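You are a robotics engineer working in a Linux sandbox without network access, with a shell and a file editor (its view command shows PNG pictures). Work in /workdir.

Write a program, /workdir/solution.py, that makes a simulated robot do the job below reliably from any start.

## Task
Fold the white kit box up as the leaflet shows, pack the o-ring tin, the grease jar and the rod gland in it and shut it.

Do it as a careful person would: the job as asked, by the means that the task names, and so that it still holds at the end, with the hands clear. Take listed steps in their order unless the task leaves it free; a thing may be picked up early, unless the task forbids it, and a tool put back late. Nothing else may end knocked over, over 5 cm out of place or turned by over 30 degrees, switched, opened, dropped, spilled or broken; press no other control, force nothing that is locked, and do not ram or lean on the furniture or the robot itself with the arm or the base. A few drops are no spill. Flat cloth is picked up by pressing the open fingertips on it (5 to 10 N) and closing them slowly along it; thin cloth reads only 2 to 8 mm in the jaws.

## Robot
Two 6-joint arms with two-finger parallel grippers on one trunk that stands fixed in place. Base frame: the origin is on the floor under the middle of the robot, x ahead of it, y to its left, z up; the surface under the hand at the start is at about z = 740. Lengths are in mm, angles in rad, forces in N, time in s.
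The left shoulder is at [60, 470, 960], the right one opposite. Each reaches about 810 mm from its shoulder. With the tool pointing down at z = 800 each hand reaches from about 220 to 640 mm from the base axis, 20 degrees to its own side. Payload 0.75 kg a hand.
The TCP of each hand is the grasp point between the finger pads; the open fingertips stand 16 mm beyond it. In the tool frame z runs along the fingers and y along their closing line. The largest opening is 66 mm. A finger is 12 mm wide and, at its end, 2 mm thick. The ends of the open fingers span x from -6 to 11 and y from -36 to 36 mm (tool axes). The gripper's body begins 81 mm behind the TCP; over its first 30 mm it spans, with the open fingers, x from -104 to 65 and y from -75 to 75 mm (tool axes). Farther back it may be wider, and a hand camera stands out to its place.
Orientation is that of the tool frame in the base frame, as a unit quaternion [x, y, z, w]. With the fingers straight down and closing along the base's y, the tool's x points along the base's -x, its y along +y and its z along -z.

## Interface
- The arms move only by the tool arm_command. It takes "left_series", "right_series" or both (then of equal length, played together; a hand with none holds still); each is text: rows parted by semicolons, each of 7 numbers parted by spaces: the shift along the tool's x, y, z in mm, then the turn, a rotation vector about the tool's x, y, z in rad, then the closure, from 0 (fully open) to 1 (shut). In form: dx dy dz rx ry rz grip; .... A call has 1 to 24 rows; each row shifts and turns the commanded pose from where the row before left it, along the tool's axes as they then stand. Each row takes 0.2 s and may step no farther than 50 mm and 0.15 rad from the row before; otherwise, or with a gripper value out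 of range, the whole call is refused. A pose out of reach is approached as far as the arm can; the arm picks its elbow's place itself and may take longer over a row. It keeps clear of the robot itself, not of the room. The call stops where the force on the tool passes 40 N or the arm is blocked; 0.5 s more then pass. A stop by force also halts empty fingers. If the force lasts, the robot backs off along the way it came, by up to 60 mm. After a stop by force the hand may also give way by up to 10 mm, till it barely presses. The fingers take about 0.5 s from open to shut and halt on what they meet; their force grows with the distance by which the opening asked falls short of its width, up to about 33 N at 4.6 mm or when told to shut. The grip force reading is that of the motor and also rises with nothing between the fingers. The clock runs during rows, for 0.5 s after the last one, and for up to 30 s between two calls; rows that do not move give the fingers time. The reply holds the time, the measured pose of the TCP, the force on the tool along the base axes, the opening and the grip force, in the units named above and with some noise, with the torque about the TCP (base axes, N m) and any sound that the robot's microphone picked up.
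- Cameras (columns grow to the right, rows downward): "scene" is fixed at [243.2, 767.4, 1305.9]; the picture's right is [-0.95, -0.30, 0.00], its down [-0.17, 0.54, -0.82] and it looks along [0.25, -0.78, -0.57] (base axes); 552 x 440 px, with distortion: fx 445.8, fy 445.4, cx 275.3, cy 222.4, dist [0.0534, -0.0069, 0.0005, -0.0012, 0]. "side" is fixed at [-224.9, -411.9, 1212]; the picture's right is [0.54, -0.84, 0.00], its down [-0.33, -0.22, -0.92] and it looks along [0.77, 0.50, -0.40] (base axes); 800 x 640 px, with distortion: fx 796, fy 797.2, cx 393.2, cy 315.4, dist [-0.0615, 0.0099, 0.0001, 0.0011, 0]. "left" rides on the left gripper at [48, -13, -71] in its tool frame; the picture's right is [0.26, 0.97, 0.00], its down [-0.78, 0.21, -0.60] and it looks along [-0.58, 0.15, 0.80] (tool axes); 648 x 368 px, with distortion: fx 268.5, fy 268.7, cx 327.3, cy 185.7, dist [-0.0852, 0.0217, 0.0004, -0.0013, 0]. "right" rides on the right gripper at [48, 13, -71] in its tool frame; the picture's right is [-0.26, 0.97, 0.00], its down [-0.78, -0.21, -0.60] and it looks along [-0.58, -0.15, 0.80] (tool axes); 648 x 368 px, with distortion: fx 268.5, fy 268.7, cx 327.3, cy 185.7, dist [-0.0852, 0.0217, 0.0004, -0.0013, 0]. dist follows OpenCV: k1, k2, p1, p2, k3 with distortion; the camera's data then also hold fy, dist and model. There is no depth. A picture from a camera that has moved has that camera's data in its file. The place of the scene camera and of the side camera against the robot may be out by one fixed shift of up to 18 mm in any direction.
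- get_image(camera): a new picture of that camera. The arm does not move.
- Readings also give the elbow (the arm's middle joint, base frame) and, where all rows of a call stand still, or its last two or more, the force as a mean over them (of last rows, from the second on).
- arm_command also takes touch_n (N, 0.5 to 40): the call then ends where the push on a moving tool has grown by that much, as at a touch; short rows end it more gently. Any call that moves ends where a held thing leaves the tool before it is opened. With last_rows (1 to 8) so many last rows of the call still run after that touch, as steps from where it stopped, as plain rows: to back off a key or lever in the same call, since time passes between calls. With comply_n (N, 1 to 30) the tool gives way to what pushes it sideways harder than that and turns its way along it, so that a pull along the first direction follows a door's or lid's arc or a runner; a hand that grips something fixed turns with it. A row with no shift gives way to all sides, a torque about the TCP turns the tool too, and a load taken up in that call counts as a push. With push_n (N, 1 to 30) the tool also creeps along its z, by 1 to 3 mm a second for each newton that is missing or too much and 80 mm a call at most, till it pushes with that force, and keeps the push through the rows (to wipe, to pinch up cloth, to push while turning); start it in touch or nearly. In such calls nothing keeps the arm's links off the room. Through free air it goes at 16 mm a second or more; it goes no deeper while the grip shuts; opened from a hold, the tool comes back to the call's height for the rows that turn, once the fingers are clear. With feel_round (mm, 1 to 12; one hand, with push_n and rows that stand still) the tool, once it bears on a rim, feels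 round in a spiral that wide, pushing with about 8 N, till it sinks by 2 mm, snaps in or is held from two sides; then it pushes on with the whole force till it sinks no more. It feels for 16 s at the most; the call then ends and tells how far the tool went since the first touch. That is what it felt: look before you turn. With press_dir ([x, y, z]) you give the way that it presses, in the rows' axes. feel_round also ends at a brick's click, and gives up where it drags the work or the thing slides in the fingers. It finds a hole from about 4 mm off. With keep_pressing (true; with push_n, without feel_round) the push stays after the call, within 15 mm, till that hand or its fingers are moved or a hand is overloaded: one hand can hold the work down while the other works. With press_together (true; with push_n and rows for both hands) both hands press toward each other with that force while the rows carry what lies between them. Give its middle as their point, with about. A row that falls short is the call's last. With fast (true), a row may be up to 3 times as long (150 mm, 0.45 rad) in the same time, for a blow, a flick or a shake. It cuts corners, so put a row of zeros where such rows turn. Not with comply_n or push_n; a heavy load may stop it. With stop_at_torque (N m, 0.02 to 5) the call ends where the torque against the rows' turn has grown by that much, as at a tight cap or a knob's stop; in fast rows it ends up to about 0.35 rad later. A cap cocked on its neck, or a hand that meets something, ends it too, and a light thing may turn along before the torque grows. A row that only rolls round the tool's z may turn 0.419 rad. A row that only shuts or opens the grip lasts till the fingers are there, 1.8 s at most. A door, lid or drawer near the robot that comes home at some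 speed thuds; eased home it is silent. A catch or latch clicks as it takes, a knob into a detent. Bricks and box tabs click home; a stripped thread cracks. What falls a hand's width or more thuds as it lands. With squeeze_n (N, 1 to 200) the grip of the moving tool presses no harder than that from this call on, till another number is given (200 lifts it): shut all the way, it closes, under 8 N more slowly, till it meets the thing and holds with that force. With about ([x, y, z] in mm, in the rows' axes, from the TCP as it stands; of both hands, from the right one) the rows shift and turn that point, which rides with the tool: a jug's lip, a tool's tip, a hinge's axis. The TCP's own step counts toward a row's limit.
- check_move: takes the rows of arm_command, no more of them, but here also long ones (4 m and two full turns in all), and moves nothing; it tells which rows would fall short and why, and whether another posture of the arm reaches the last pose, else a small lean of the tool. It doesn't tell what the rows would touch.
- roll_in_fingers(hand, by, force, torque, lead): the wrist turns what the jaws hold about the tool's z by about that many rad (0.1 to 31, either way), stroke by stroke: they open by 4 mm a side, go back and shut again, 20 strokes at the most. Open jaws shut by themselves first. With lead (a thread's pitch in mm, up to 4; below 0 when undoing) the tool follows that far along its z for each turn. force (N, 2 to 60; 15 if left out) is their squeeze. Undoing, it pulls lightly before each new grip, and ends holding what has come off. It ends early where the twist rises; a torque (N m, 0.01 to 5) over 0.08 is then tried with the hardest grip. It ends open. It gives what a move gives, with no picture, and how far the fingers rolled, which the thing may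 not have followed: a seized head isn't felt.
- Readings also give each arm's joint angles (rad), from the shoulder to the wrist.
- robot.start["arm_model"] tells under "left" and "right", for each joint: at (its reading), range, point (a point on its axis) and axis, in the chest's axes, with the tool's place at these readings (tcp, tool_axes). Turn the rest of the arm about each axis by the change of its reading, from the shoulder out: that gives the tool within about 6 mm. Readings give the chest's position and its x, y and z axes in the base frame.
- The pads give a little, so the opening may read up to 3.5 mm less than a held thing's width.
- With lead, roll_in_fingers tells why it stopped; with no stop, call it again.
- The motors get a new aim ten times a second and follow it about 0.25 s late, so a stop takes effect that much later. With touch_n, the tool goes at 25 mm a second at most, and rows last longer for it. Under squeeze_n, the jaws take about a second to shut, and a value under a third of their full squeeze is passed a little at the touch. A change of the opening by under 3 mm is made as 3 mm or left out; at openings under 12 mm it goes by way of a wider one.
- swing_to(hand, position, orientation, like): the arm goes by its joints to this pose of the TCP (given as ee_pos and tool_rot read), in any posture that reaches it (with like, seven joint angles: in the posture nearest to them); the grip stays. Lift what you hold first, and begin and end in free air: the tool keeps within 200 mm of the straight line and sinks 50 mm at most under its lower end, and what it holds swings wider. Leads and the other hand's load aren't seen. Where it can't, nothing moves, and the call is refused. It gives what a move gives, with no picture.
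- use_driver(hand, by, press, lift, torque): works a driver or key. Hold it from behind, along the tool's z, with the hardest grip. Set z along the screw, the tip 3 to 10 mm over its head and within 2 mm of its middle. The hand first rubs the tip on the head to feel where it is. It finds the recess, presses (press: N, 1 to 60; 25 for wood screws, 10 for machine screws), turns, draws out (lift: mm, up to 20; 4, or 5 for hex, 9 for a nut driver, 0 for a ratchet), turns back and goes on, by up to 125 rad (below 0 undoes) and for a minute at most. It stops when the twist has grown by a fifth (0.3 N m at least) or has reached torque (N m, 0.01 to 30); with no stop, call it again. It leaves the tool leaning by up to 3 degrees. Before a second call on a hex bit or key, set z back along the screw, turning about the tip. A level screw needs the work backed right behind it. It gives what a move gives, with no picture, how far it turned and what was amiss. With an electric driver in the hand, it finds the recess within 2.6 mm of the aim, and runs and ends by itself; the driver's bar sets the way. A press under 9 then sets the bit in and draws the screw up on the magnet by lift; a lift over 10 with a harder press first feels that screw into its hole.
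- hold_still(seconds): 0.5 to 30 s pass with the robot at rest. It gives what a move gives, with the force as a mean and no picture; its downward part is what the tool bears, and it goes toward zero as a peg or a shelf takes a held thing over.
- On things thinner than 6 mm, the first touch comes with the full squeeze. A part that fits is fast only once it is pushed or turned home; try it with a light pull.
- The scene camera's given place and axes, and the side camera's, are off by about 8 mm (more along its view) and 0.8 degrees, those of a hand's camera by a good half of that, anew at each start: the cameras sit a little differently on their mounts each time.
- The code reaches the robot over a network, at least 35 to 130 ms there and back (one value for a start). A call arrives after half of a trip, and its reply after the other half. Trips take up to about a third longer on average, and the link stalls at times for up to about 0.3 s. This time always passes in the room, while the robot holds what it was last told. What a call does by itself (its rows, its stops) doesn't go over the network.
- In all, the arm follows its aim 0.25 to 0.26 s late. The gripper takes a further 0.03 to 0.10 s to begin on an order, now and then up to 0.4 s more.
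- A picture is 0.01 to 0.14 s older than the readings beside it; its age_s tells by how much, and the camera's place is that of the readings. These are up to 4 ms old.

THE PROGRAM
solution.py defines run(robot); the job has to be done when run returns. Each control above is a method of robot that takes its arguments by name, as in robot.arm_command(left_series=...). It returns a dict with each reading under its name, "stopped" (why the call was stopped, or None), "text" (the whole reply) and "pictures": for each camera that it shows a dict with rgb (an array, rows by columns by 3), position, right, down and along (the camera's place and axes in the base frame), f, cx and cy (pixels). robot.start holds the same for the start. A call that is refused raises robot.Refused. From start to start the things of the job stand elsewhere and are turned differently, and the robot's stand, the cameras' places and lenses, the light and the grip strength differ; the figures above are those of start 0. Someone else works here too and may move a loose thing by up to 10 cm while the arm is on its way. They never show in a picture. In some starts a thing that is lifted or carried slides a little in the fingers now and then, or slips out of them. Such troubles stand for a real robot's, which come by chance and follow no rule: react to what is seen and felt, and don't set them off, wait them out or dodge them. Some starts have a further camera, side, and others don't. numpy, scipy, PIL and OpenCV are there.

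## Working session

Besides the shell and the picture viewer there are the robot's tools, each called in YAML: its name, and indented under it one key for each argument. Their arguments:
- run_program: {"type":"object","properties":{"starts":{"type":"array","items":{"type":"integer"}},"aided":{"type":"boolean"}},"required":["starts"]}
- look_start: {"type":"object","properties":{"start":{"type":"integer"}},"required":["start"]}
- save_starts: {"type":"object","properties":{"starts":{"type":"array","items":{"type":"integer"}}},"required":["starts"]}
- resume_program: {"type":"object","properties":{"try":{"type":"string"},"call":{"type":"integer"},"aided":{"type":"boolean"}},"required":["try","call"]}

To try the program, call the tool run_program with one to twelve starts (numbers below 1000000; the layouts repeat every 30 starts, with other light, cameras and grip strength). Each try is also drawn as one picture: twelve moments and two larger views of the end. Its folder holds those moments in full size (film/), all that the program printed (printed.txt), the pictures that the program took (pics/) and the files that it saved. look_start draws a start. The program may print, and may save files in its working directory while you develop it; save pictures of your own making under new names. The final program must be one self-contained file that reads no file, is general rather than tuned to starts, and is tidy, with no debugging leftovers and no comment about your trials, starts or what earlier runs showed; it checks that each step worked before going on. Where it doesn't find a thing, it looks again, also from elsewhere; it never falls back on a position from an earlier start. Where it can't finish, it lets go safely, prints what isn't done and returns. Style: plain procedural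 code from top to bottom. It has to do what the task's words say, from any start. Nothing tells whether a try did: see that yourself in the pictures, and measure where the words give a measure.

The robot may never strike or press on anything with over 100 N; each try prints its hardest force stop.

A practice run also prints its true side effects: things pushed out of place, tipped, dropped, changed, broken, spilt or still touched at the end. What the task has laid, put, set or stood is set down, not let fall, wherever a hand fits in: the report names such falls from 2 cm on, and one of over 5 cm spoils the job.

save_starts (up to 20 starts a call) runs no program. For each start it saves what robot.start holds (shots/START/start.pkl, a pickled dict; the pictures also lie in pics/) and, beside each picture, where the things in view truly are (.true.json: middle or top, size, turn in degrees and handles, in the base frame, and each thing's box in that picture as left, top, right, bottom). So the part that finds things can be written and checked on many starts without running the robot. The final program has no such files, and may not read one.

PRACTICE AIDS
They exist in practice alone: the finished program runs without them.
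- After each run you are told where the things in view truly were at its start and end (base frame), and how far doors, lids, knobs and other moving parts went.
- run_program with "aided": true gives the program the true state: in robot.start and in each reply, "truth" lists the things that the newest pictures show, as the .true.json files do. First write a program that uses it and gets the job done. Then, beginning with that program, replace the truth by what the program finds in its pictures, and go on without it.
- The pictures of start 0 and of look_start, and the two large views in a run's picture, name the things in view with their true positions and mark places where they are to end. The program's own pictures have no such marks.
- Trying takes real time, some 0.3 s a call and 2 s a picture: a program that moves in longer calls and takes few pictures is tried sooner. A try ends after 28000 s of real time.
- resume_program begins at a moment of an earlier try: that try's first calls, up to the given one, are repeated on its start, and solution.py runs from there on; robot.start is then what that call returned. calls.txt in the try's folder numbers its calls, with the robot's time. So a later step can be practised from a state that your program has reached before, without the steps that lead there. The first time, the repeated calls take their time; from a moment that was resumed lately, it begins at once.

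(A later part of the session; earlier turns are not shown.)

View /workdir/v/leaf.png

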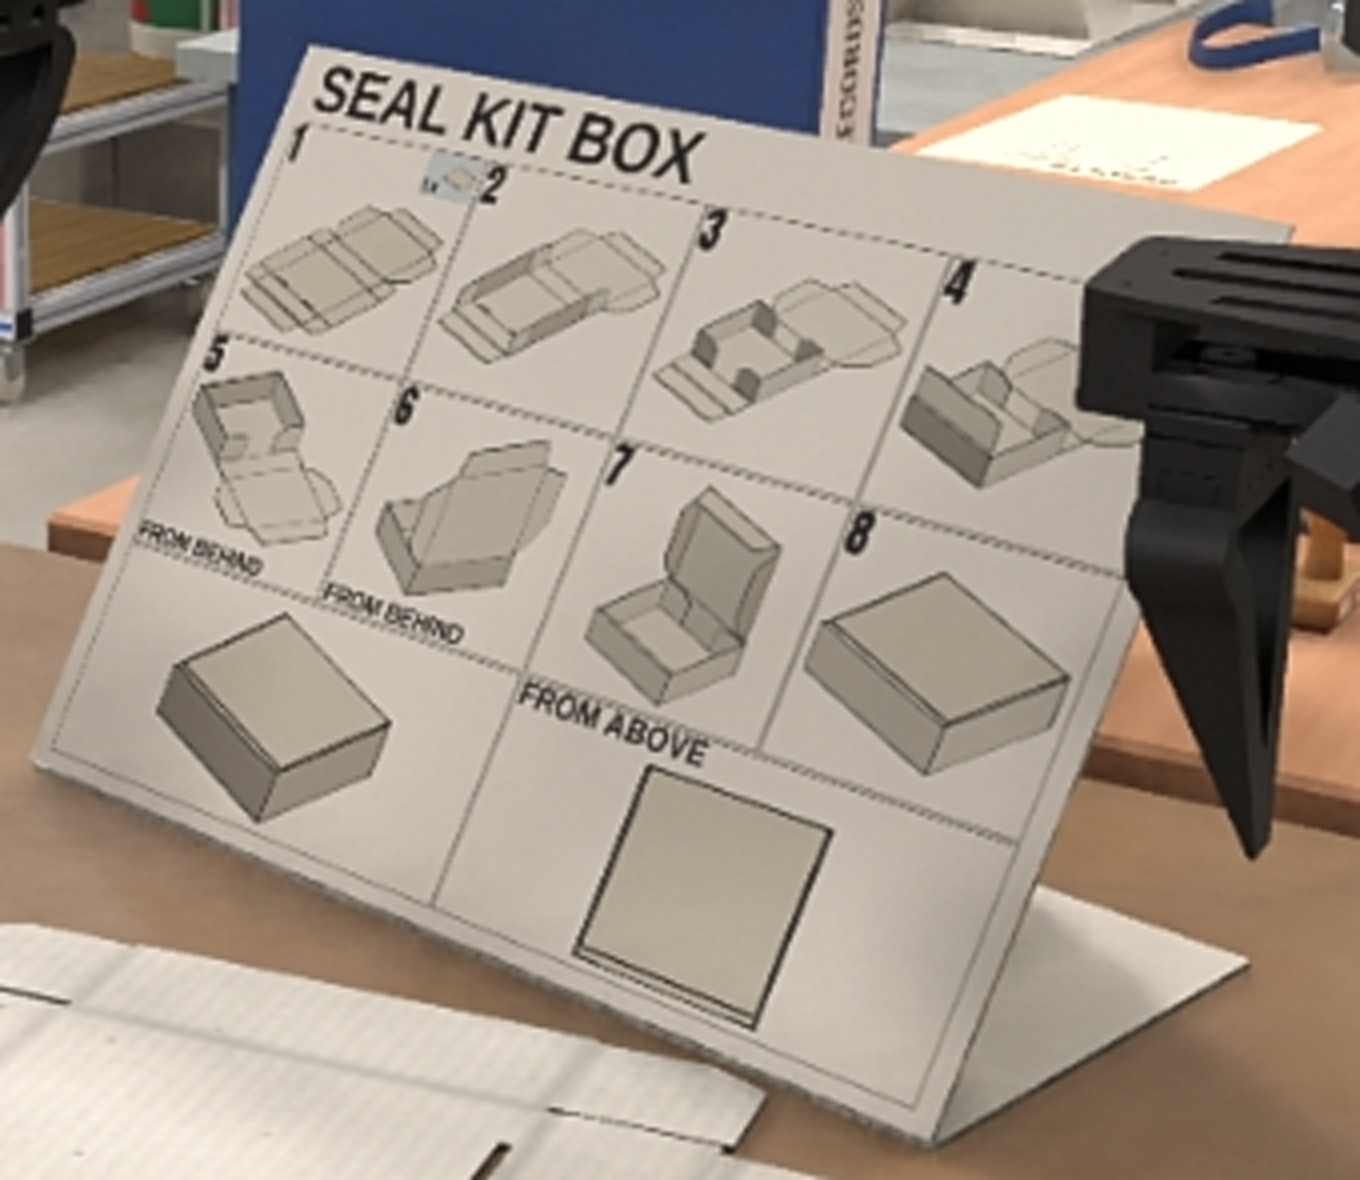

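View /workdir/v/scenes0.png

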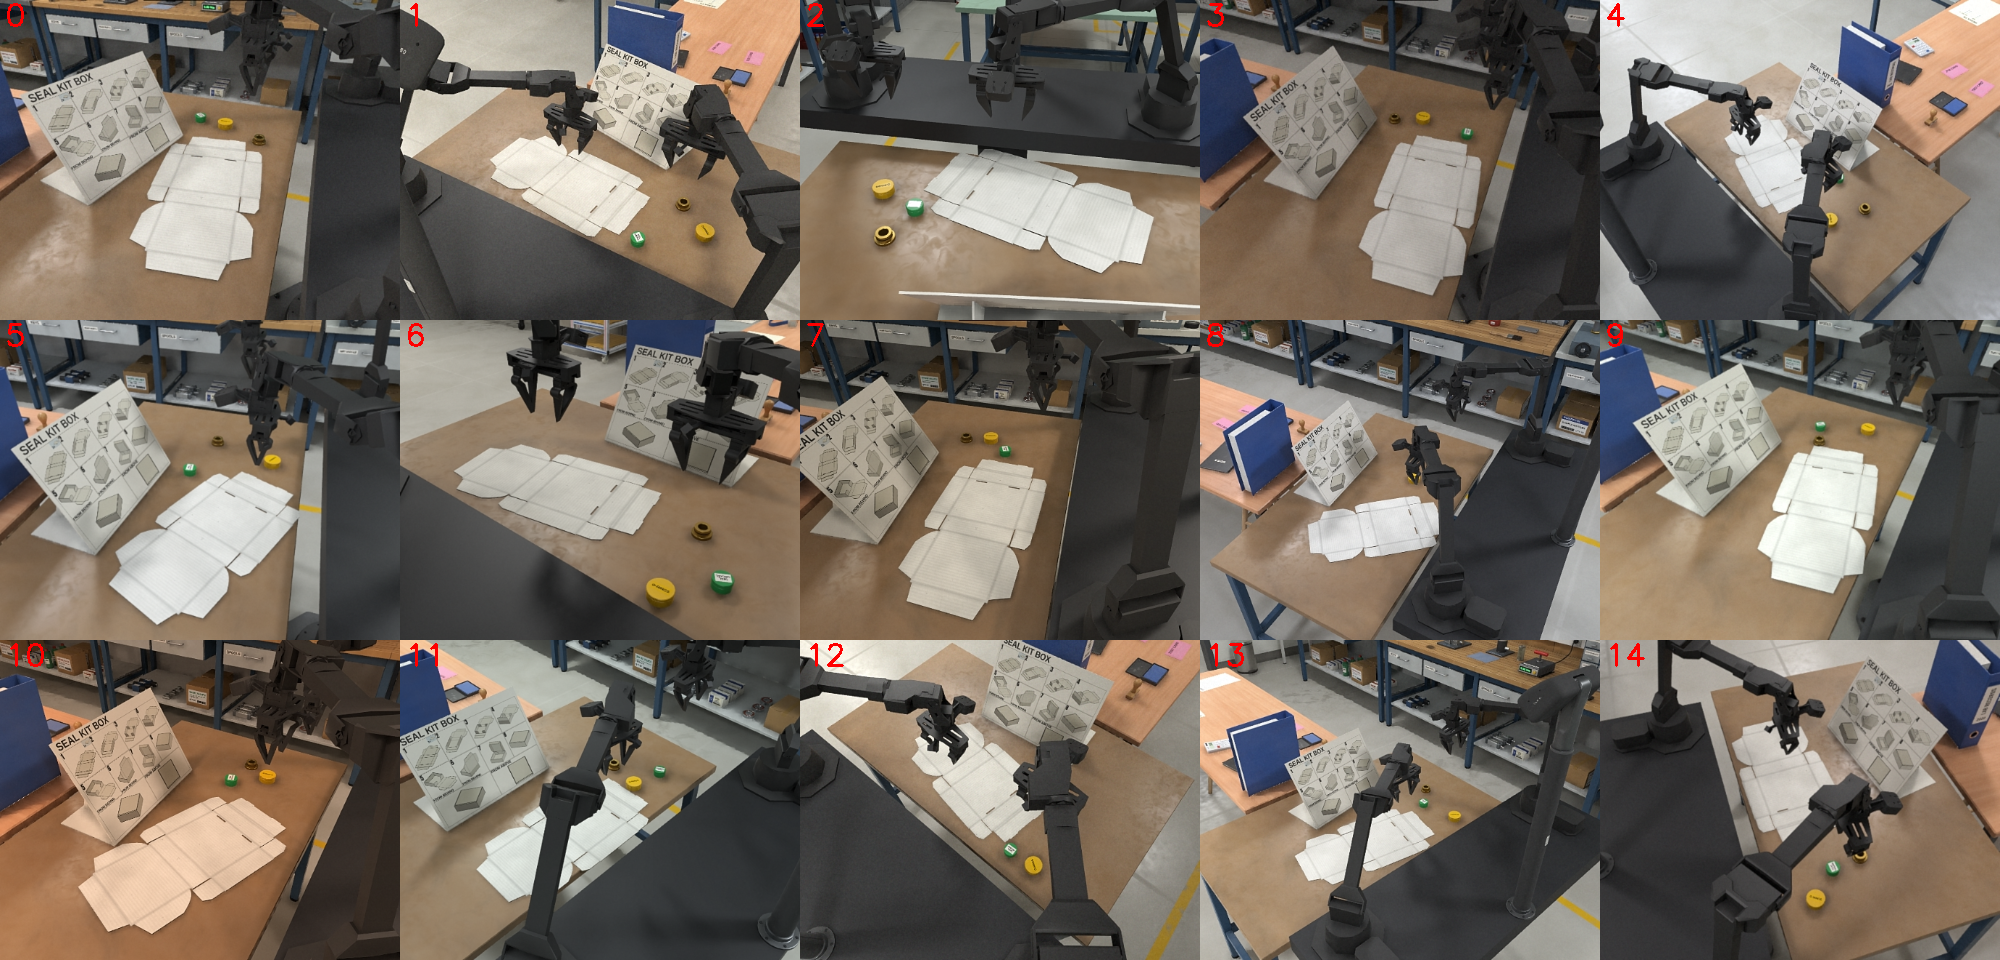

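View /workdir/v/scenes1.png

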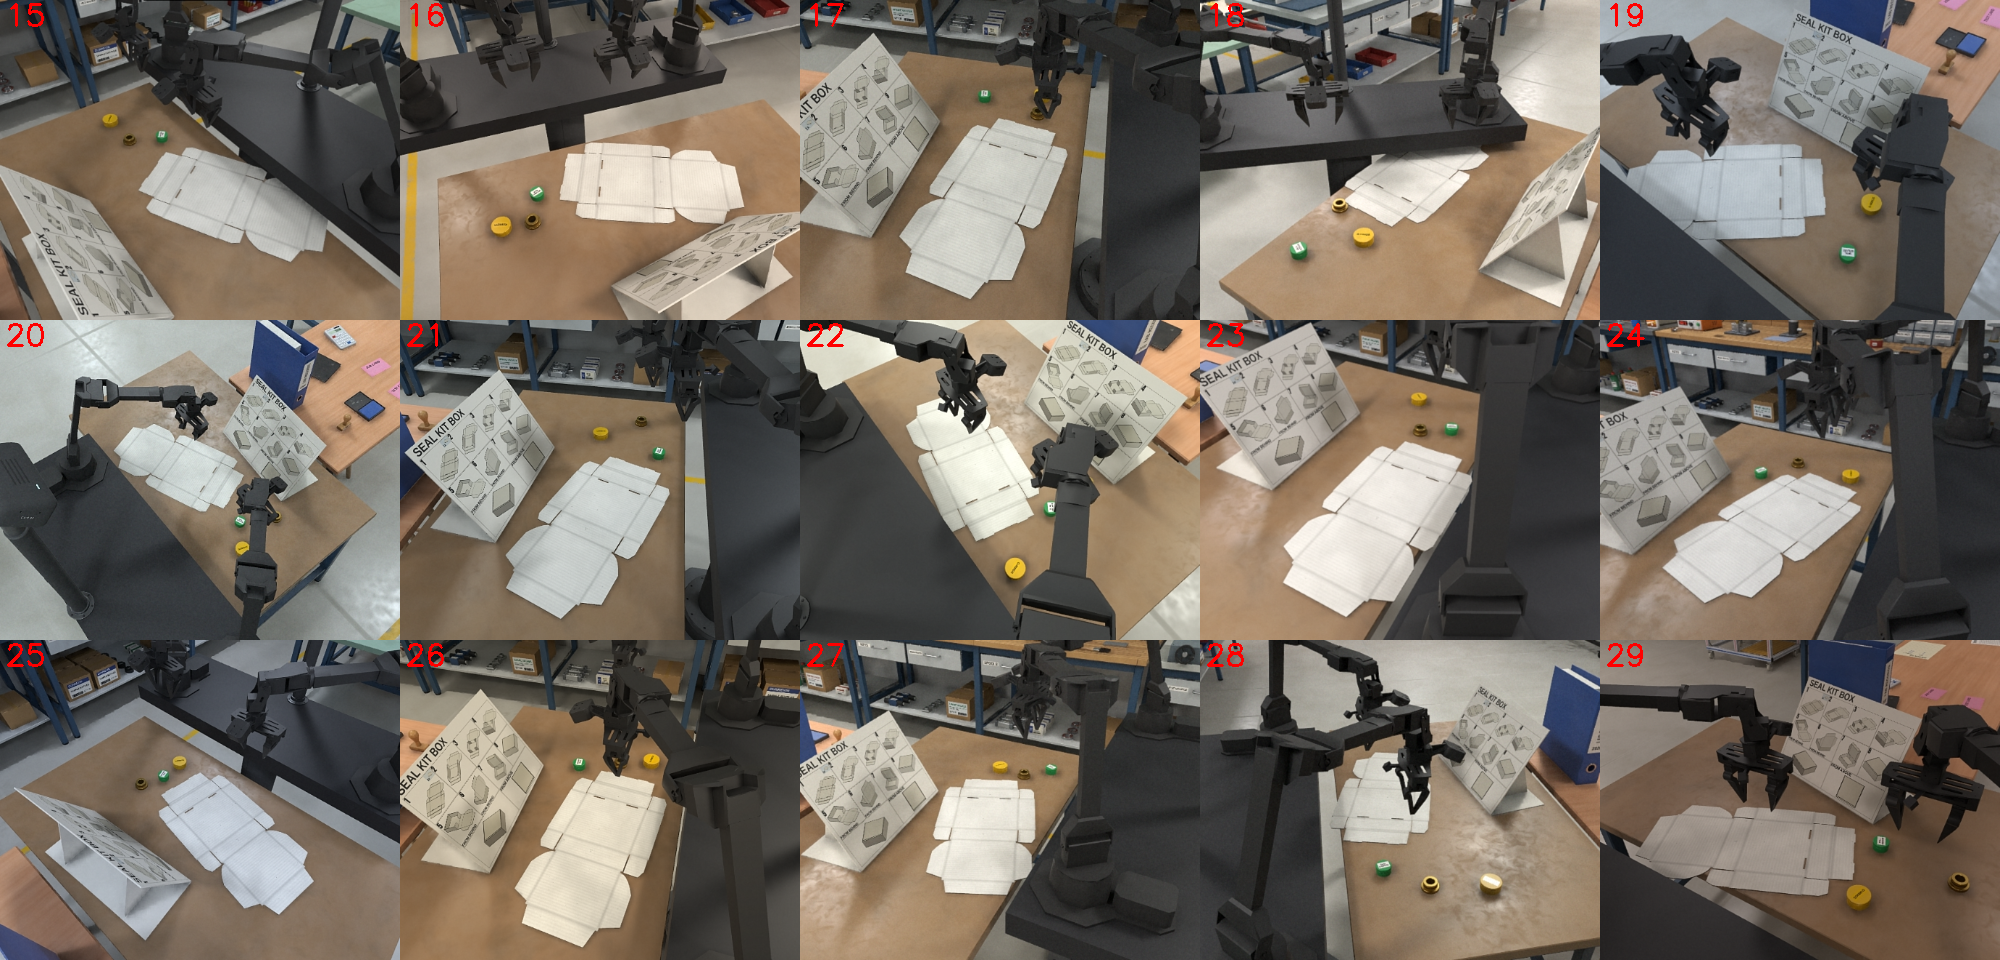

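```bash
cd /workdir; cat > geo.py <<'E'
import json,glob,numpy as np,collections
A=collections.defaultdict(lambda:collections.defaultdict(list))
for s in range(30):
    T={}
    for f in glob.glob(f'shots/{s}/pics/*.true.json'):
        for t in json.load(open(f))['things']: T[t['name']]=t
    b=T['white kit box']; c=np.array(b['centre'])
    # refine yaw
    a=np.radians(b['yaw'])
    if 'white kit box lid' in T and 'white kit box inner wall' in T:
        d=np.array(T['white kit box lid']['centre'])-T['white kit box inner wall']['centre']; a=np.arctan2(-d[0],d[1])
    R=np.array([[np.cos(a),-np.sin(a),0],[np.sin(a),np.cos(a),0],[0,0,1]])
    for n,t in T.items():
        if n.startswith('white') or n=='leaflet':
            for k in('centre','pivot','top'):
                if k in t: A[n][k].append(R.T@(np.array(t[k])-c))
            if 'handles' in t: A[n]['h'].append(R.T@(np.array(t['handles'][0])-c))
            if 'axis' in t: A[n]['axis'].append(R.T@np.array(t['axis']))
            if 'shut_open' in t: A[n]['so'].append(t['shut_open'])
            if 'now' in t: A[n]['now'].append([t['now']])
            if n=='leaflet': print(s,t)
for n in sorted(A):
    print(n,*[f"{k}={np.mean(v,0).round(1).tolist()}(±{np.std(v,0).max():.1f})" for k,v in A[n].items()],len(list(A[n].values())[0]))
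E
python3 geo.py; python3 -c "import mujoco;print(mujoco.__version__)"
```

```text
18 {'name': 'leaflet', 'centre': [592.0, 477.0, 873.0], 'size': [420.0, 193.0, 265.0], 'yaw': -42.0, 'tilt': 0, 'foot_top_z': [740.0, 1005.0], 'box': [271, 73, 652, 381]}
leaflet centre=[427.5, 30.9, 132.0](±0.0) 1
white kit box centre=[0.0, 0.0, 0.0](±0.0) 30
white kit box back wall centre=[0.1, 113.2, 0.0](±0.5) pivot=[0.1, 86.6, 0.0](±0.5) axis=[1.0, -0.0, 0.0](±0.0) so=[90.0, 0.0](±0.0) now=[0.0](±0.0) 30
white kit box front wall centre=[0.0, -113.3, 0.0](±0.6) pivot=[0.0, -86.6, 0.0](±0.4) axis=[-1.0, 0.0, 0.0](±0.0) so=[90.0, 0.0](±0.0) now=[0.0](±0.0) 30
white kit box inner wall centre=[-0.0, -172.6, 0.0](±0.6) pivot=[-0.1, -146.5, 0.0](±0.6) h=[-0.1, -190.7, 0.0](±0.6) axis=[-1.0, 0.0, 0.0](±0.0) so=[90.0, 0.0](±0.0) now=[0.0](±0.0) 30
white kit box inside top=[0.0, 1.6, 2.0](±0.5) 30
white kit box left back ear centre=[-123.0, 112.5, 0.0](±0.5) pivot=[-123.7, 83.2, 0.0](±0.4) h=[-112.4, 135.2, 0.0](±0.5) axis=[1.0, -0.0, 0.0](±0.0) so=[90.0, 0.0](±0.0) now=[0.0](±0.0) 29
white kit box left front ear centre=[-123.0, -112.7, 0.0](±0.5) pivot=[-123.8, -83.3, 0.0](±0.5) h=[-112.4, -135.2, 0.0](±0.6) axis=[-1.0, 0.0, 0.0](±0.0) so=[90.0, 0.0](±0.0) now=[0.0](±0.0) 30
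white kit box left lid wing centre=[-112.5, 224.6, 0.0](±0.7) pivot=[-91.6, 221.3, 0.0](±0.5) h=[-128.6, 237.1, 0.0](±0.7) axis=[0.0, 1.0, 0.0](±0.0) so=[90.0, 0.0](±0.0) now=[0.0](±0.0) 18
white kit box left side centre=[-123.0, -0.0, 0.0](±0.5) pivot=[-96.4, -0.0, 0.0](±0.5) axis=[0.0, 1.0, 0.0](±0.0) so=[90.0, 0.0](±0.0) now=[0.0](±0.0) 30
white kit box lid centre=[0.0, 221.2, 0.0](±0.4) pivot=[-0.0, 139.4, 0.0](±0.4) axis=[1.0, 0.0, 0.0](±0.0) so=[90.0, 0.0](±0.0) now=[0.0](±0.0) 24
white kit box right back ear centre=[122.9, 112.4, 0.0](±0.5) pivot=[123.7, 83.1, 0.0](±0.4) h=[118.7, 135.1, 0.0](±0.5) axis=[1.0, -0.0, 0.0](±0.0) so=[90.0, 0.0](±0.0) now=[0.0](±0.0) 24
white kit box right front ear centre=[123.0, -112.7, 0.0](±0.5) pivot=[123.8, -83.4, 0.0](±0.5) h=[118.8, -135.3, 0.0](±0.6) axis=[-1.0, 0.0, 0.0](±0.0) so=[90.0, 0.0](±0.0) now=[0.0](±0.0) 22
white kit box right lid wing centre=[111.4, 225.3, 0.0](±0.0) pivot=[91.0, 222.2, 0.0](±0.0) h=[127.8, 237.5, 0.0](±0.0) axis=[0.0, -1.0, 0.0](±0.0) so=[90.0, 0.0](±0.0) now=[0.0](±0.0) 1
white kit box right side centre=[123.2, -0.1, 0.0](±0.5) pivot=[96.6, -0.0, 0.0](±0.4) axis=[-0.0, -1.0, 0.0](±0.0) so=[90.0, 0.0](±0.0) now=[0.0](±0.0) 30
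white kit box wall top centre=[-0.0, -143.2, 0.0](±0.5) pivot=[0.0, -139.6, 0.0](±0.6) axis=[-1.0, 0.0, 0.0](±0.0) so=[90.0, 0.0](±0.0) now=[0.0](±0.0) 30
3.10.0
```

View /workdir/shots/2/pics/000_side.png

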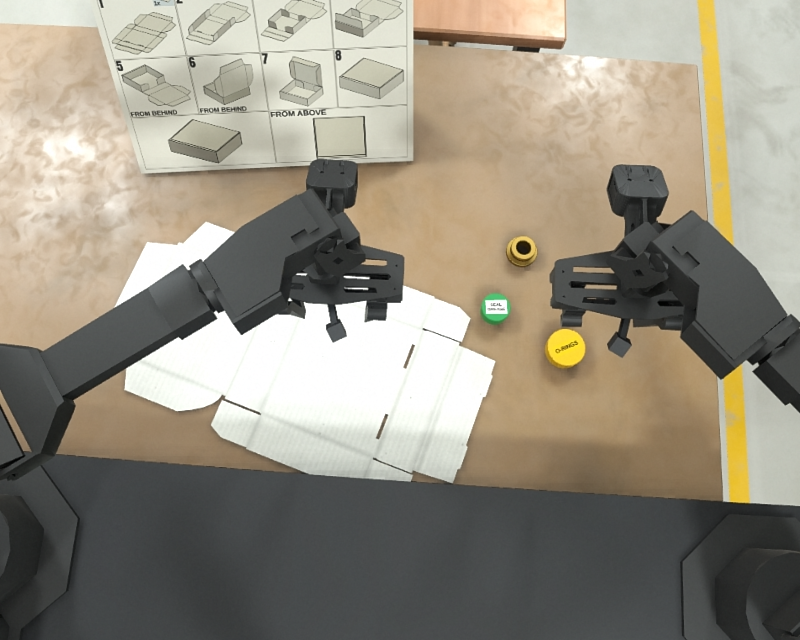

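```bash
cd /workdir; cat > lib0.py <<'E'
import numpy as np, time, os, pickle
from scipy.spatial.transform import Rotation as Rot
np.set_printoptions(precision=2,suppress=True,linewidth=200)
DOWN=np.array([[-1.,0,0],[0,1,0],[0,0,-1]])
def Rz(a): return Rot.from_rotvec([0,0,np.radians(a)]).as_matrix()
def Rx(a): return Rot.from_rotvec([np.radians(a),0,0]).as_matrix()
def Ry(a): return Rot.from_rotvec([0,np.radians(a),0]).as_matrix()
class S: pass
def init(robot):
    S.robot=robot; S.r=robot.start; S.cmd={}; S.grip={}
    for h in('left','right'):
        S.cmd[h]=pose(h); S.grip[h]=0.0
def pose(h,r=None):
    r=r or S.r
    return np.array(r[h+'_ee_pos'],float),Rot.from_quat(r[h+'_tool_rot']).as_matrix()
def rows(h,p,R,g,n):
    p0,R0=S.cmd[h]; rv=Rot.from_matrix(R0.T@R).as_rotvec(); out=[]
    for i in range(n):
        Ri=R0@Rot.from_rotvec(rv*i/n).as_matrix()
        out.append(list(Ri.T@(p-p0)/n)+list(rv/n)+[g])
    return out
def txt(rs): return '; '.join(' '.join('%.4f'%v for v in r) for r in rs)
def move(h,p,R=None,g=None,step=35,extra=1,**kw):
    p=np.array(p,float); p0,R0=S.cmd[h]
    if R is None: R=R0
    if g is None: g=S.grip[h]
    n=int(max(1,np.ceil(np.linalg.norm(p-p0)/step),np.ceil(Rot.from_matrix(R0.T@R).magnitude()/0.14)))
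    rs=rows(h,p,R,g,n)+[[0]*6+[g]]*extra
    for i in range(0,len(rs),24):
        S.r=S.robot.arm_command(**{h+'_series':txt(rs[i:i+24])},**kw)
        if S.r['stopped']: print('STOP',S.r['stopped']); break
    S.cmd[h]=(p,R); S.grip[h]=g
    pm,Rm=pose(h)
    print(h,'t=%.1f'%S.r['time_s'],'cmd',p,'err',pm-p,'rot',np.degrees(Rot.from_matrix(Rm@R.T).as_rotvec()),'F',S.r[h+'_wrist_force'],'open',S.r[h+'_opening'])
    return S.r
E
cat lib0.py > solution.py; cat >> solution.py <<'E'
def run(robot):
    print(os.getcwd(), os.listdir('.'))
    init(robot)
    print([k for k in robot.start.keys()])
    t=time.time()
    r=move('left',[400,60,1000],DOWN@Ry(-0))
    print(time.time()-t, list(r.keys()), list(r['pictures'].keys())); print(r['text'])
    t=time.time()
    r=move('left',[400,60,1000]); r=move('left',[400,60,1000])
    print(time.time()-t)
    t=time.time()
    r=robot.get_image(camera='left'); print(time.time()-t, r.keys()); print(r['text'])
    for p in ([480,0,950],[480,120,950],[460,270,950],[500,-80,880],[420,-80,860],[420,150,860],[400,330,880]):
        move('left',p,Ry(33)@DOWN); robot.get_image(camera='left')
    move('left',[400,60,900],DOWN,g=1); robot.get_image(camera='left');robot.get_image(camera='side');robot.get_image(camera='scene')
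    print(robot.check_move(left_series='0 0 100 0 0 0 0; 0 0 0 1.5 0 0 0;  -500 0 0 0 0 0 0')['text'])
E
```

```text
(no output)
```

run_program:
  starts: [0]
  aided: true

```text
start 0: the program ran to its end; ended at 19 s after 23 calls; force stops 0; side effects: none; picture: runs/003_start0/film.png
truly, at the start (base frame, mm): white kit box middle [455.0, 49.0, 741.0], turned 8.0 degrees; o-ring tin middle [486.0, -245.0, 751.0], turned 2.0 degrees; white kit box inside top [455.0, 51.0, 743.0], turned 8.0 degrees; grease jar middle [586.0, -260.0, 752.0], turned -37.0 degrees; rod gland middle [350.0, -176.0, 751.0], turned -132.0 degrees; white kit box left side middle [333.0, 32.0, 741.0], turned to 0.0 degrees (shut 90.0, open 0.0); white kit box left back ear middle [318.0, 143.0, 741.0], turned to 0.0 degrees (shut 90.0, open 0.0); white kit box inner wall middle [479.0, -122.0, 741.0], turned to -0.0 degrees (shut 90.0, open 0.0); white kit box back wall middle [439.0, 161.0, 741.0], turned to -0.0 degrees (shut 90.0, open 0.0); white kit box left front ear middle [349.0, -80.0, 741.0], turned to -0.0 degrees (shut 90.0, open 0.0); white kit box wall top middle [475.0, -93.0, 741.0], turned to -0.0 degrees (shut 90.0, open 0.0); white kit box left lid wing middle [312.0, 256.0, 741.0], turned to 0.0 degrees (shut 90.0, open 0.0); white kit box front wall middle [470.0, -63.0, 741.0], turned to -0.0 degrees (shut 90.0, open 0.0); white kit box lid middle [424.0, 268.0, 741.0], turned to 0.0 degrees (shut 90.0, open 0.0); white kit box right side middle [577.0, 66.0, 741.0], turned to 0.0 degrees (shut 90.0, open 0.0); white kit box right back ear middle [561.0, 177.0, 741.0], turned to 0.0 degrees (shut 90.0, open 0.0)
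truly, at the end (base frame, mm): white kit box middle [455.0, 49.0, 741.0], turned 8.0 degrees; o-ring tin middle [486.0, -245.0, 751.0], turned 2.0 degrees; white kit box inside top [455.0, 51.0, 743.0], turned 8.0 degrees; grease jar middle [586.0, -260.0, 752.0], turned -37.0 degrees; rod gland middle [350.0, -176.0, 751.0], turned -132.0 degrees; white kit box left lid wing middle [312.0, 256.0, 741.0], turned to 0.0 degrees (shut 90.0, open 0.0); white kit box left back ear middle [318.0, 143.0, 741.0], turned to 0.0 degrees (shut 90.0, open 0.0); white kit box back wall middle [439.0, 161.0, 741.0], turned to -0.0 degrees (shut 90.0, open 0.0); white kit box lid middle [424.0, 268.0, 741.0], turned to 0.0 degrees (shut 90.0, open 0.0); white kit box left side middle [333.0, 32.0, 741.0], turned to 0.0 degrees (shut 90.0, open 0.0); white kit box lid flap middle [410.0, 370.0, 741.0], turned to 0.0 degrees (shut 90.0, open 0.0); white kit box right lid wing middle [536.0, 287.0, 741.0], turned to 0.0 degrees (shut 90.0, open 0.0); white kit box right back ear middle [561.0, 177.0, 741.0], turned to 0.0 degrees (shut 90.0, open 0.0); white kit box inner wall middle [479.0, -122.0, 741.0], turned to -0.0 degrees (shut 90.0, open 0.0); white kit box right side middle [577.0, 66.0, 741.0], turned to 0.0 degrees (shut 90.0, open 0.0); white kit box left front ear middle [349.0, -80.0, 741.0], turned to -0.0 degrees (shut 90.0, open 0.0)
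truly, parts that move: white kit box left side turns from 90 (shut) to 0 (open) degrees: 0 at the start, 0 to 0 on the way, 0 at the end; white kit box left back ear turns from 90 (shut) to 0 (open) degrees: 0 at the start, 0 to 0 on the way, 0 at the end; white kit box inner wall turns from 90 (shut) to 0 (open) degrees: -0 at the start, -0 to -0 on the way, -0 at the end; white kit box back wall turns from 90 (shut) to 0 (open) degrees: -0 at the start, -0 to -0 on the way, -0 at the end; white kit box left front ear turns from 90 (shut) to 0 (open) degrees: -0 at the start, -0 to -0 on the way, -0 at the end; white kit box wall top turns from 90 (shut) to 0 (open) degrees: -0 at the start, -0 to -0 on the way, -0 at the end; white kit box left lid wing turns from 90 (shut) to 0 (open) degrees: 0 at the start, 0 to 0 on the way, 0 at the end; white kit box front wall turns from 90 (shut) to 0 (open) degrees: -0 at the start, -0 to -0 on the way, -0 at the end
t_opening', 'left_grip_force', 'left_joint angles', 'left_elbow', 'right_ee_pos', 'right_tool_rot', 'right_wrist_force', 'right_torque', 'right_opening', 'right_grip_force', 'right_joint angles', 'right_elbow', "left joints allow a turn about the tool's z of", 'chest position', 'chest axes', 'truth', 'pictures'] []
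time_s: 1.4
left_ee_pos: [397.7, 60.9, 1004.8]
left_tool_rot: [0.001, 1.0, -0.002, 0.003]
left_wrist_force: [-19.9, 22.5, -10.9]
left_torque: [-0.26, -0.27, 0.0]
left_opening: 65.9
left_grip_force: 0.1
left_joint angles: [0.881, 0.667, 0.0, 0.75, -0.002, 1.717, 0.88]
left_elbow: [208.0, 290.8, 1158.8]
right_ee_pos: [370.6, -306.7, 979.5]
right_tool_rot: [-0.001, 1.0, -0.003, -0.004]
right_wrist_force: [-2.3, -1.3, -1.9]
right_torque: [0.19, -0.08, 0.0]
right_opening: 65.9
right_grip_force: 0.1
right_joint angles: [0.485, 0.014, 0.0, 1.826, 0.0, 1.312, 0.482]
right_elbow: [115.8, -440.2, 1259.0]
left joints allow a turn about the tool's z of: [3.84, -2.094]
chest position: [-0.1, 0.0, 959.9]
chest axes: [[1.0, 0.0, 0.0], [0.0, 1.0, 0.0], [0.0, 0.0, 1.0]]
left t=2.4 cmd [ 400.   60. 1000.] err [-2.1  0.8  4.9] rot [-0.23 -0.34 -0.11] F [-18.0, 21.9, -10.1] open 65.9
left t=3.3 cmd [ 400.   60. 1000.] err [-2.   0.8  5. ] rot [-0.23 -0.34 -0.11] F [-16.6, 20.2, -9.0] open 65.9
0.42910122871398926
0.451662540435791 dict_keys(['stopped', 'text', 'taken', 'truth', 'pictures'])
taken
left t=4.3 cmd [480.   0. 950.] err [-68.6  50.3  48.7] rot [ -0.56 -28.41   0.16] F [-12.3, 12.2, -3.5] open 65.9
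left t=6.0 cmd [480. 120. 950.] err [-67.7  48.5  32.6] rot [  0.59 -26.46  -0.05] F [18.3, -16.2, 3.2] open 65.9
left t=7.8 cmd [460. 270. 950.] err [-63.6  47.6  26.3] rot [ -0.3  -26.46   0.21] F [16.7, -7.7, 3.4] open 65.9
left t=10.3 cmd [500. -80. 880.] err [-52.5 141.8  78.7] rot [ -0.63 -28.53   0.31] F [-4.4, 6.5, 0.8] open 65.9
left t=11.9 cmd [420. -80. 860.] err [-35.4 144.2  21.4] rot [  1.33 -26.8   -0.39] F [18.7, -21.1, -1.3] open 65.9
left t=14.2 cmd [420. 150. 860.] err [-37.8 137.9  29.1] rot [ -0.05 -26.58   0.25] F [14.7, -9.0, -2.2] open 65.9
left t=16.2 cmd [400. 330. 880.] err [-41.8 137.8  17.8] rot [ -1.08 -26.69   0.44] F [14.7, -1.1, -1.7] open 65.9
left t=18.6 cmd [400.  60. 900.] err [-52.7 144.2  24. ] rot [ -0.46 -27.91   0.35] F [-6.3, 12.0, -1.9] open 0.0
left hand would fall short: row 2, 3 (row 2: the arm can't take that pose from this posture; short by 1.0 mm and 1.134 rad; no clear posture reaches the last pose from here)
```

```bash
cd /workdir/runs/003_start0; ls . *; cat calls.txt | cut -c1-260; head -c 2500 printed.txt
```

```text
calls.txt
film.png
printed.txt
solution.py

.:
calls.txt
film
film.png
pics
printed.txt
solution.py

film:
00_0s.png
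01_0s.png
02_6s.png
03_6s.png
04_12s.png
05_12s.png
06_19s.png
07_19s.png
08_19s.png
09_19s.png
10_19s.png
11_19s.png

pics:
000_left.json
000_left.png
000_right.json
000_right.png
000_scene.json
000_scene.png
000_side.json
000_side.png
004_left.json
004_left.png
006_left.json
006_left.png
009_left.json
009_left.png
011_left.json
011_left.png
013_left.json
013_left.png
016_left.json
016_left.png
018_left.json
018_left.png
020_left.json
020_left.png
023_left.json
023_left.png
024_side.json
024_side.png
025_scene.json
025_scene.png
1 1.4 s arm_command
2 2.4 s arm_command
3 3.3 s arm_command
4 3.4 s get_image
5 4.3 s arm_command
6 4.3 s get_image
7 6.0 s arm_command
8 6.0 s get_image
9 7.8 s arm_command
10 7.9 s get_image
11 10.3 s arm_command
12 10.4 s get_image
13 11.9 s arm_command
14 12.0 s get_image
15 14.2 s arm_command
16 14.2 s get_image
17 16.2 s arm_command
18 16.2 s get_image
19 18.6 s arm_command
20 18.6 s get_image
21 18.7 s get_image
22 18.8 s get_image
23 18.8 s check_move
/workdir/runs/003_start0 ['.link', 'solution.py', 'printed.txt', 'pics']
['stopped', 'text', 'time_s', 'left_ee_pos', 'left_tool_rot', 'left_wrist_force', 'left_torque', 'left_opening', 'left_grip_force', 'left_joint angles', 'left_elbow', 'right_ee_pos', 'right_tool_rot', 'right_wrist_force', 'right_torque', 'right_opening', 'right_grip_force', 'right_joint angles', 'right_elbow', 'chest position', 'chest axes', 'truth', 'pictures', 'arm_model']
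left t=1.4 cmd [ 400.   60. 1000.] err [-2.3  0.9  4.8] rot [-0.23 -0.34 -0.11] F [-19.9, 22.5, -10.9] open 65.9
0.3420829772949219 ['stopped', 'text', 'time_s', 'left_ee_pos', 'left_tool_rot', 'left_wrist_force', 'left_torque', 'left_opening', 'left_grip_force', 'left_joint angles', 'left_elbow', 'right_ee_pos', 'right_tool_rot', 'right_wrist_force', 'right_torque', 'right_opening', 'right_grip_force', 'right_joint angles', 'right_elbow', "left joints allow a turn about the tool's z of", 'chest position', 'chest axes', 'truth', 'pictures'] []
time_s: 1.4
left_ee_pos: [397.7, 60.9, 1004.8]
left_tool_rot: [0.001, 1.0, -0.002, 0.003]
left_wrist_force: [-19.9, 22.5, -10.9]
left_torque: [-0.26, -0.27, 0.0]
left_opening: 65.9
left_grip_force: 0.1
left_joint angles: [0.881, 0.667, 0.0, 0.75, -0.002, 1.717, 0.88]
left_elbow: [208.0, 290.8, 1158.8]
right_ee_pos: [370.6, -306.7, 979.5]
right_tool_rot: [-0.001, 1.0, -0.003, -0.004]
right_wrist_force: [-2.3, -1.3, -1.9]
right_torque: [0.19, -0.08, 0.0]
right_opening: 65.9
right_grip_force: 0.1
right_joint angles: [0.485, 0.014, 0.0, 1.826, 0.0, 1.312, 0.482]
right_elbow: [115.8, -440.2, 1259.0]
left joints allow a turn about the tool's z of: [3.84, -2.094]
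chest position: [-0.1, 0.0, 959.9]
chest axes: [[1.0, 0.0, 0.0], [0.0, 1.0, 0.0], [0.0, 0.0, 1.0]]
left t=2.4 cmd [ 400.   60. 1000.] err [-2.1  0.8  4.9] rot [-0.23 -0.34 -0.11] F [-18.0, 21.9, -10.1] open 65.9
left t=3.3 cmd [ 400.   60. 1000.] err [-2.   0.8  5. ] rot [-0.23 -0.34 -0.11] F [-16.6, 20.2, -9.0] open 65.9
0.42910122871398926
0.451662540435791 dict_keys(['stopped', 'text', 'taken', 'truth', 'pictures'])
taken
left t=4.3 cmd [480.   0. 950.] err [-68.6  50.3  48.7] rot [ -0.56 -28.41   0.16] F [-12.3, 12.2, -3.5] open 65.9
left t=6.0 cmd [480. 120. 950.] err [-67.7  48.5  32.6] rot [  0.59 -26.46  -0.05] F [18.3, -16.2, 3.2] open 65.9
left t=7.8 cmd [460. 270. 950.] err [-63.6  47.6  26.3] rot [ -0.3  -26.46   0.21] F [16.7, -7.7, 3.4] open 65.9
left t=10.3 cmd [500. -80. 880.] err [-52.5 141.8  78.7] rot [ 
```

View /workdir/runs/003_start0/film.png

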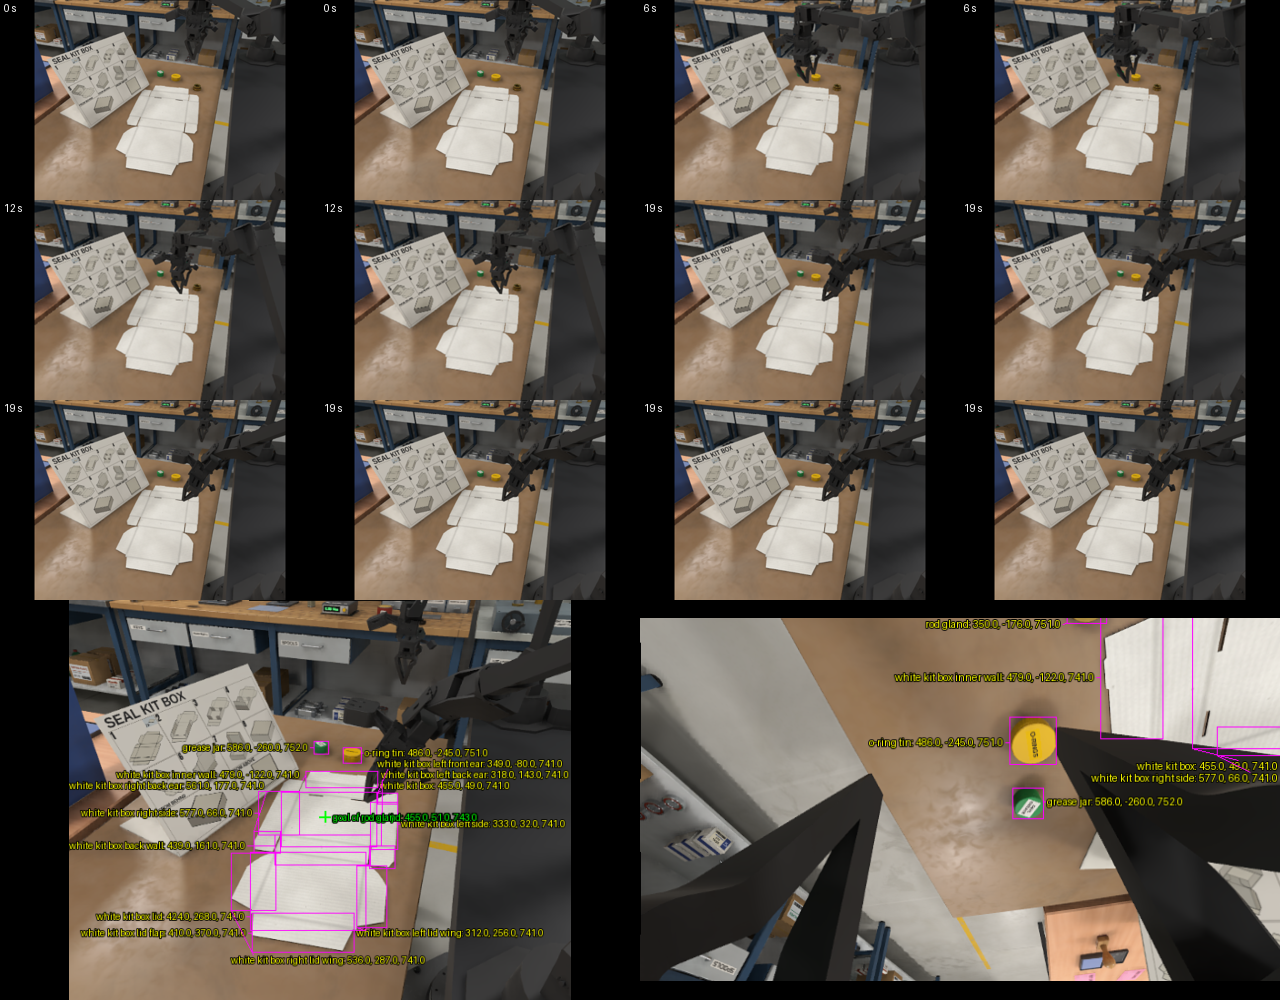

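```bash
cd /workdir; cat > rect.py <<'E'
import cv2,json,numpy as np,sys,pickle,glob
def proj(c,P):
    P=np.asarray(P,float)-c['position']; x=P@np.array(c['right']);y=P@np.array(c['down']);z=P@np.array(c['along'])
    x=x/z;y=y/z;k1,k2,p1,p2,k3=c['dist'];r=x*x+y*y;d=1+k1*r+k2*r*r+k3*r**3
    return np.stack([c['f']*(x*d+2*p1*x*y+p2*(r+2*x*x))+c['cx'],c['fy']*(y*d+p1*(r+2*y*y)+2*p2*x*y)+c['cy']],-1)
def top(im,c,ctr,yaw,s=2.5,xr=(-200,200),yr=(-250,400),z=743):
    # rows: box x, columns: -box y
    X,Y=np.meshgrid(np.arange(xr[1],xr[0],-1/s),np.arange(yr[1],yr[0],-1/s),indexing='ij')
    a=np.radians(yaw);P=np.stack([ctr[0]+np.cos(a)*X-np.sin(a)*Y,ctr[1]+np.sin(a)*X+np.cos(a)*Y,0*X+z],-1)
    u=proj(c,P).astype(np.float32)
    return cv2.remap(im,u[...,0],u[...,1],cv2.INTER_CUBIC)
if __name__=='__main__':
    o=[]
    for s,cam in((16,'side'),(6,'left')):
        d=pickle.load(open(f'shots/{s}/start.pkl','rb'));c=d['pictures'][cam]
        b=[t for t in json.load(open(f'shots/{s}/pics/000_{cam}.true.json'))['things'] if t['name']=='white kit box'][0]
        o.append(top(c['rgb'][:,:,::-1].copy(),c,b['centre'],b['yaw'],2))
    cv2.imwrite('v/a.png',np.vstack(o))
E
python3 rect.py; python3 -c "
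import cv2,numpy as np
ims=[cv2.imread(f'/workdir/runs/003_start0/pics/{n:03d}_left.png') for n in (4,9,11,13,16,18,20,23)]
cv2.imwrite('/workdir/v/b.png',np.vstack([np.hstack(ims[i*2:i*2+2]) for i in range(4)]))"
```

```text
(no output)
```

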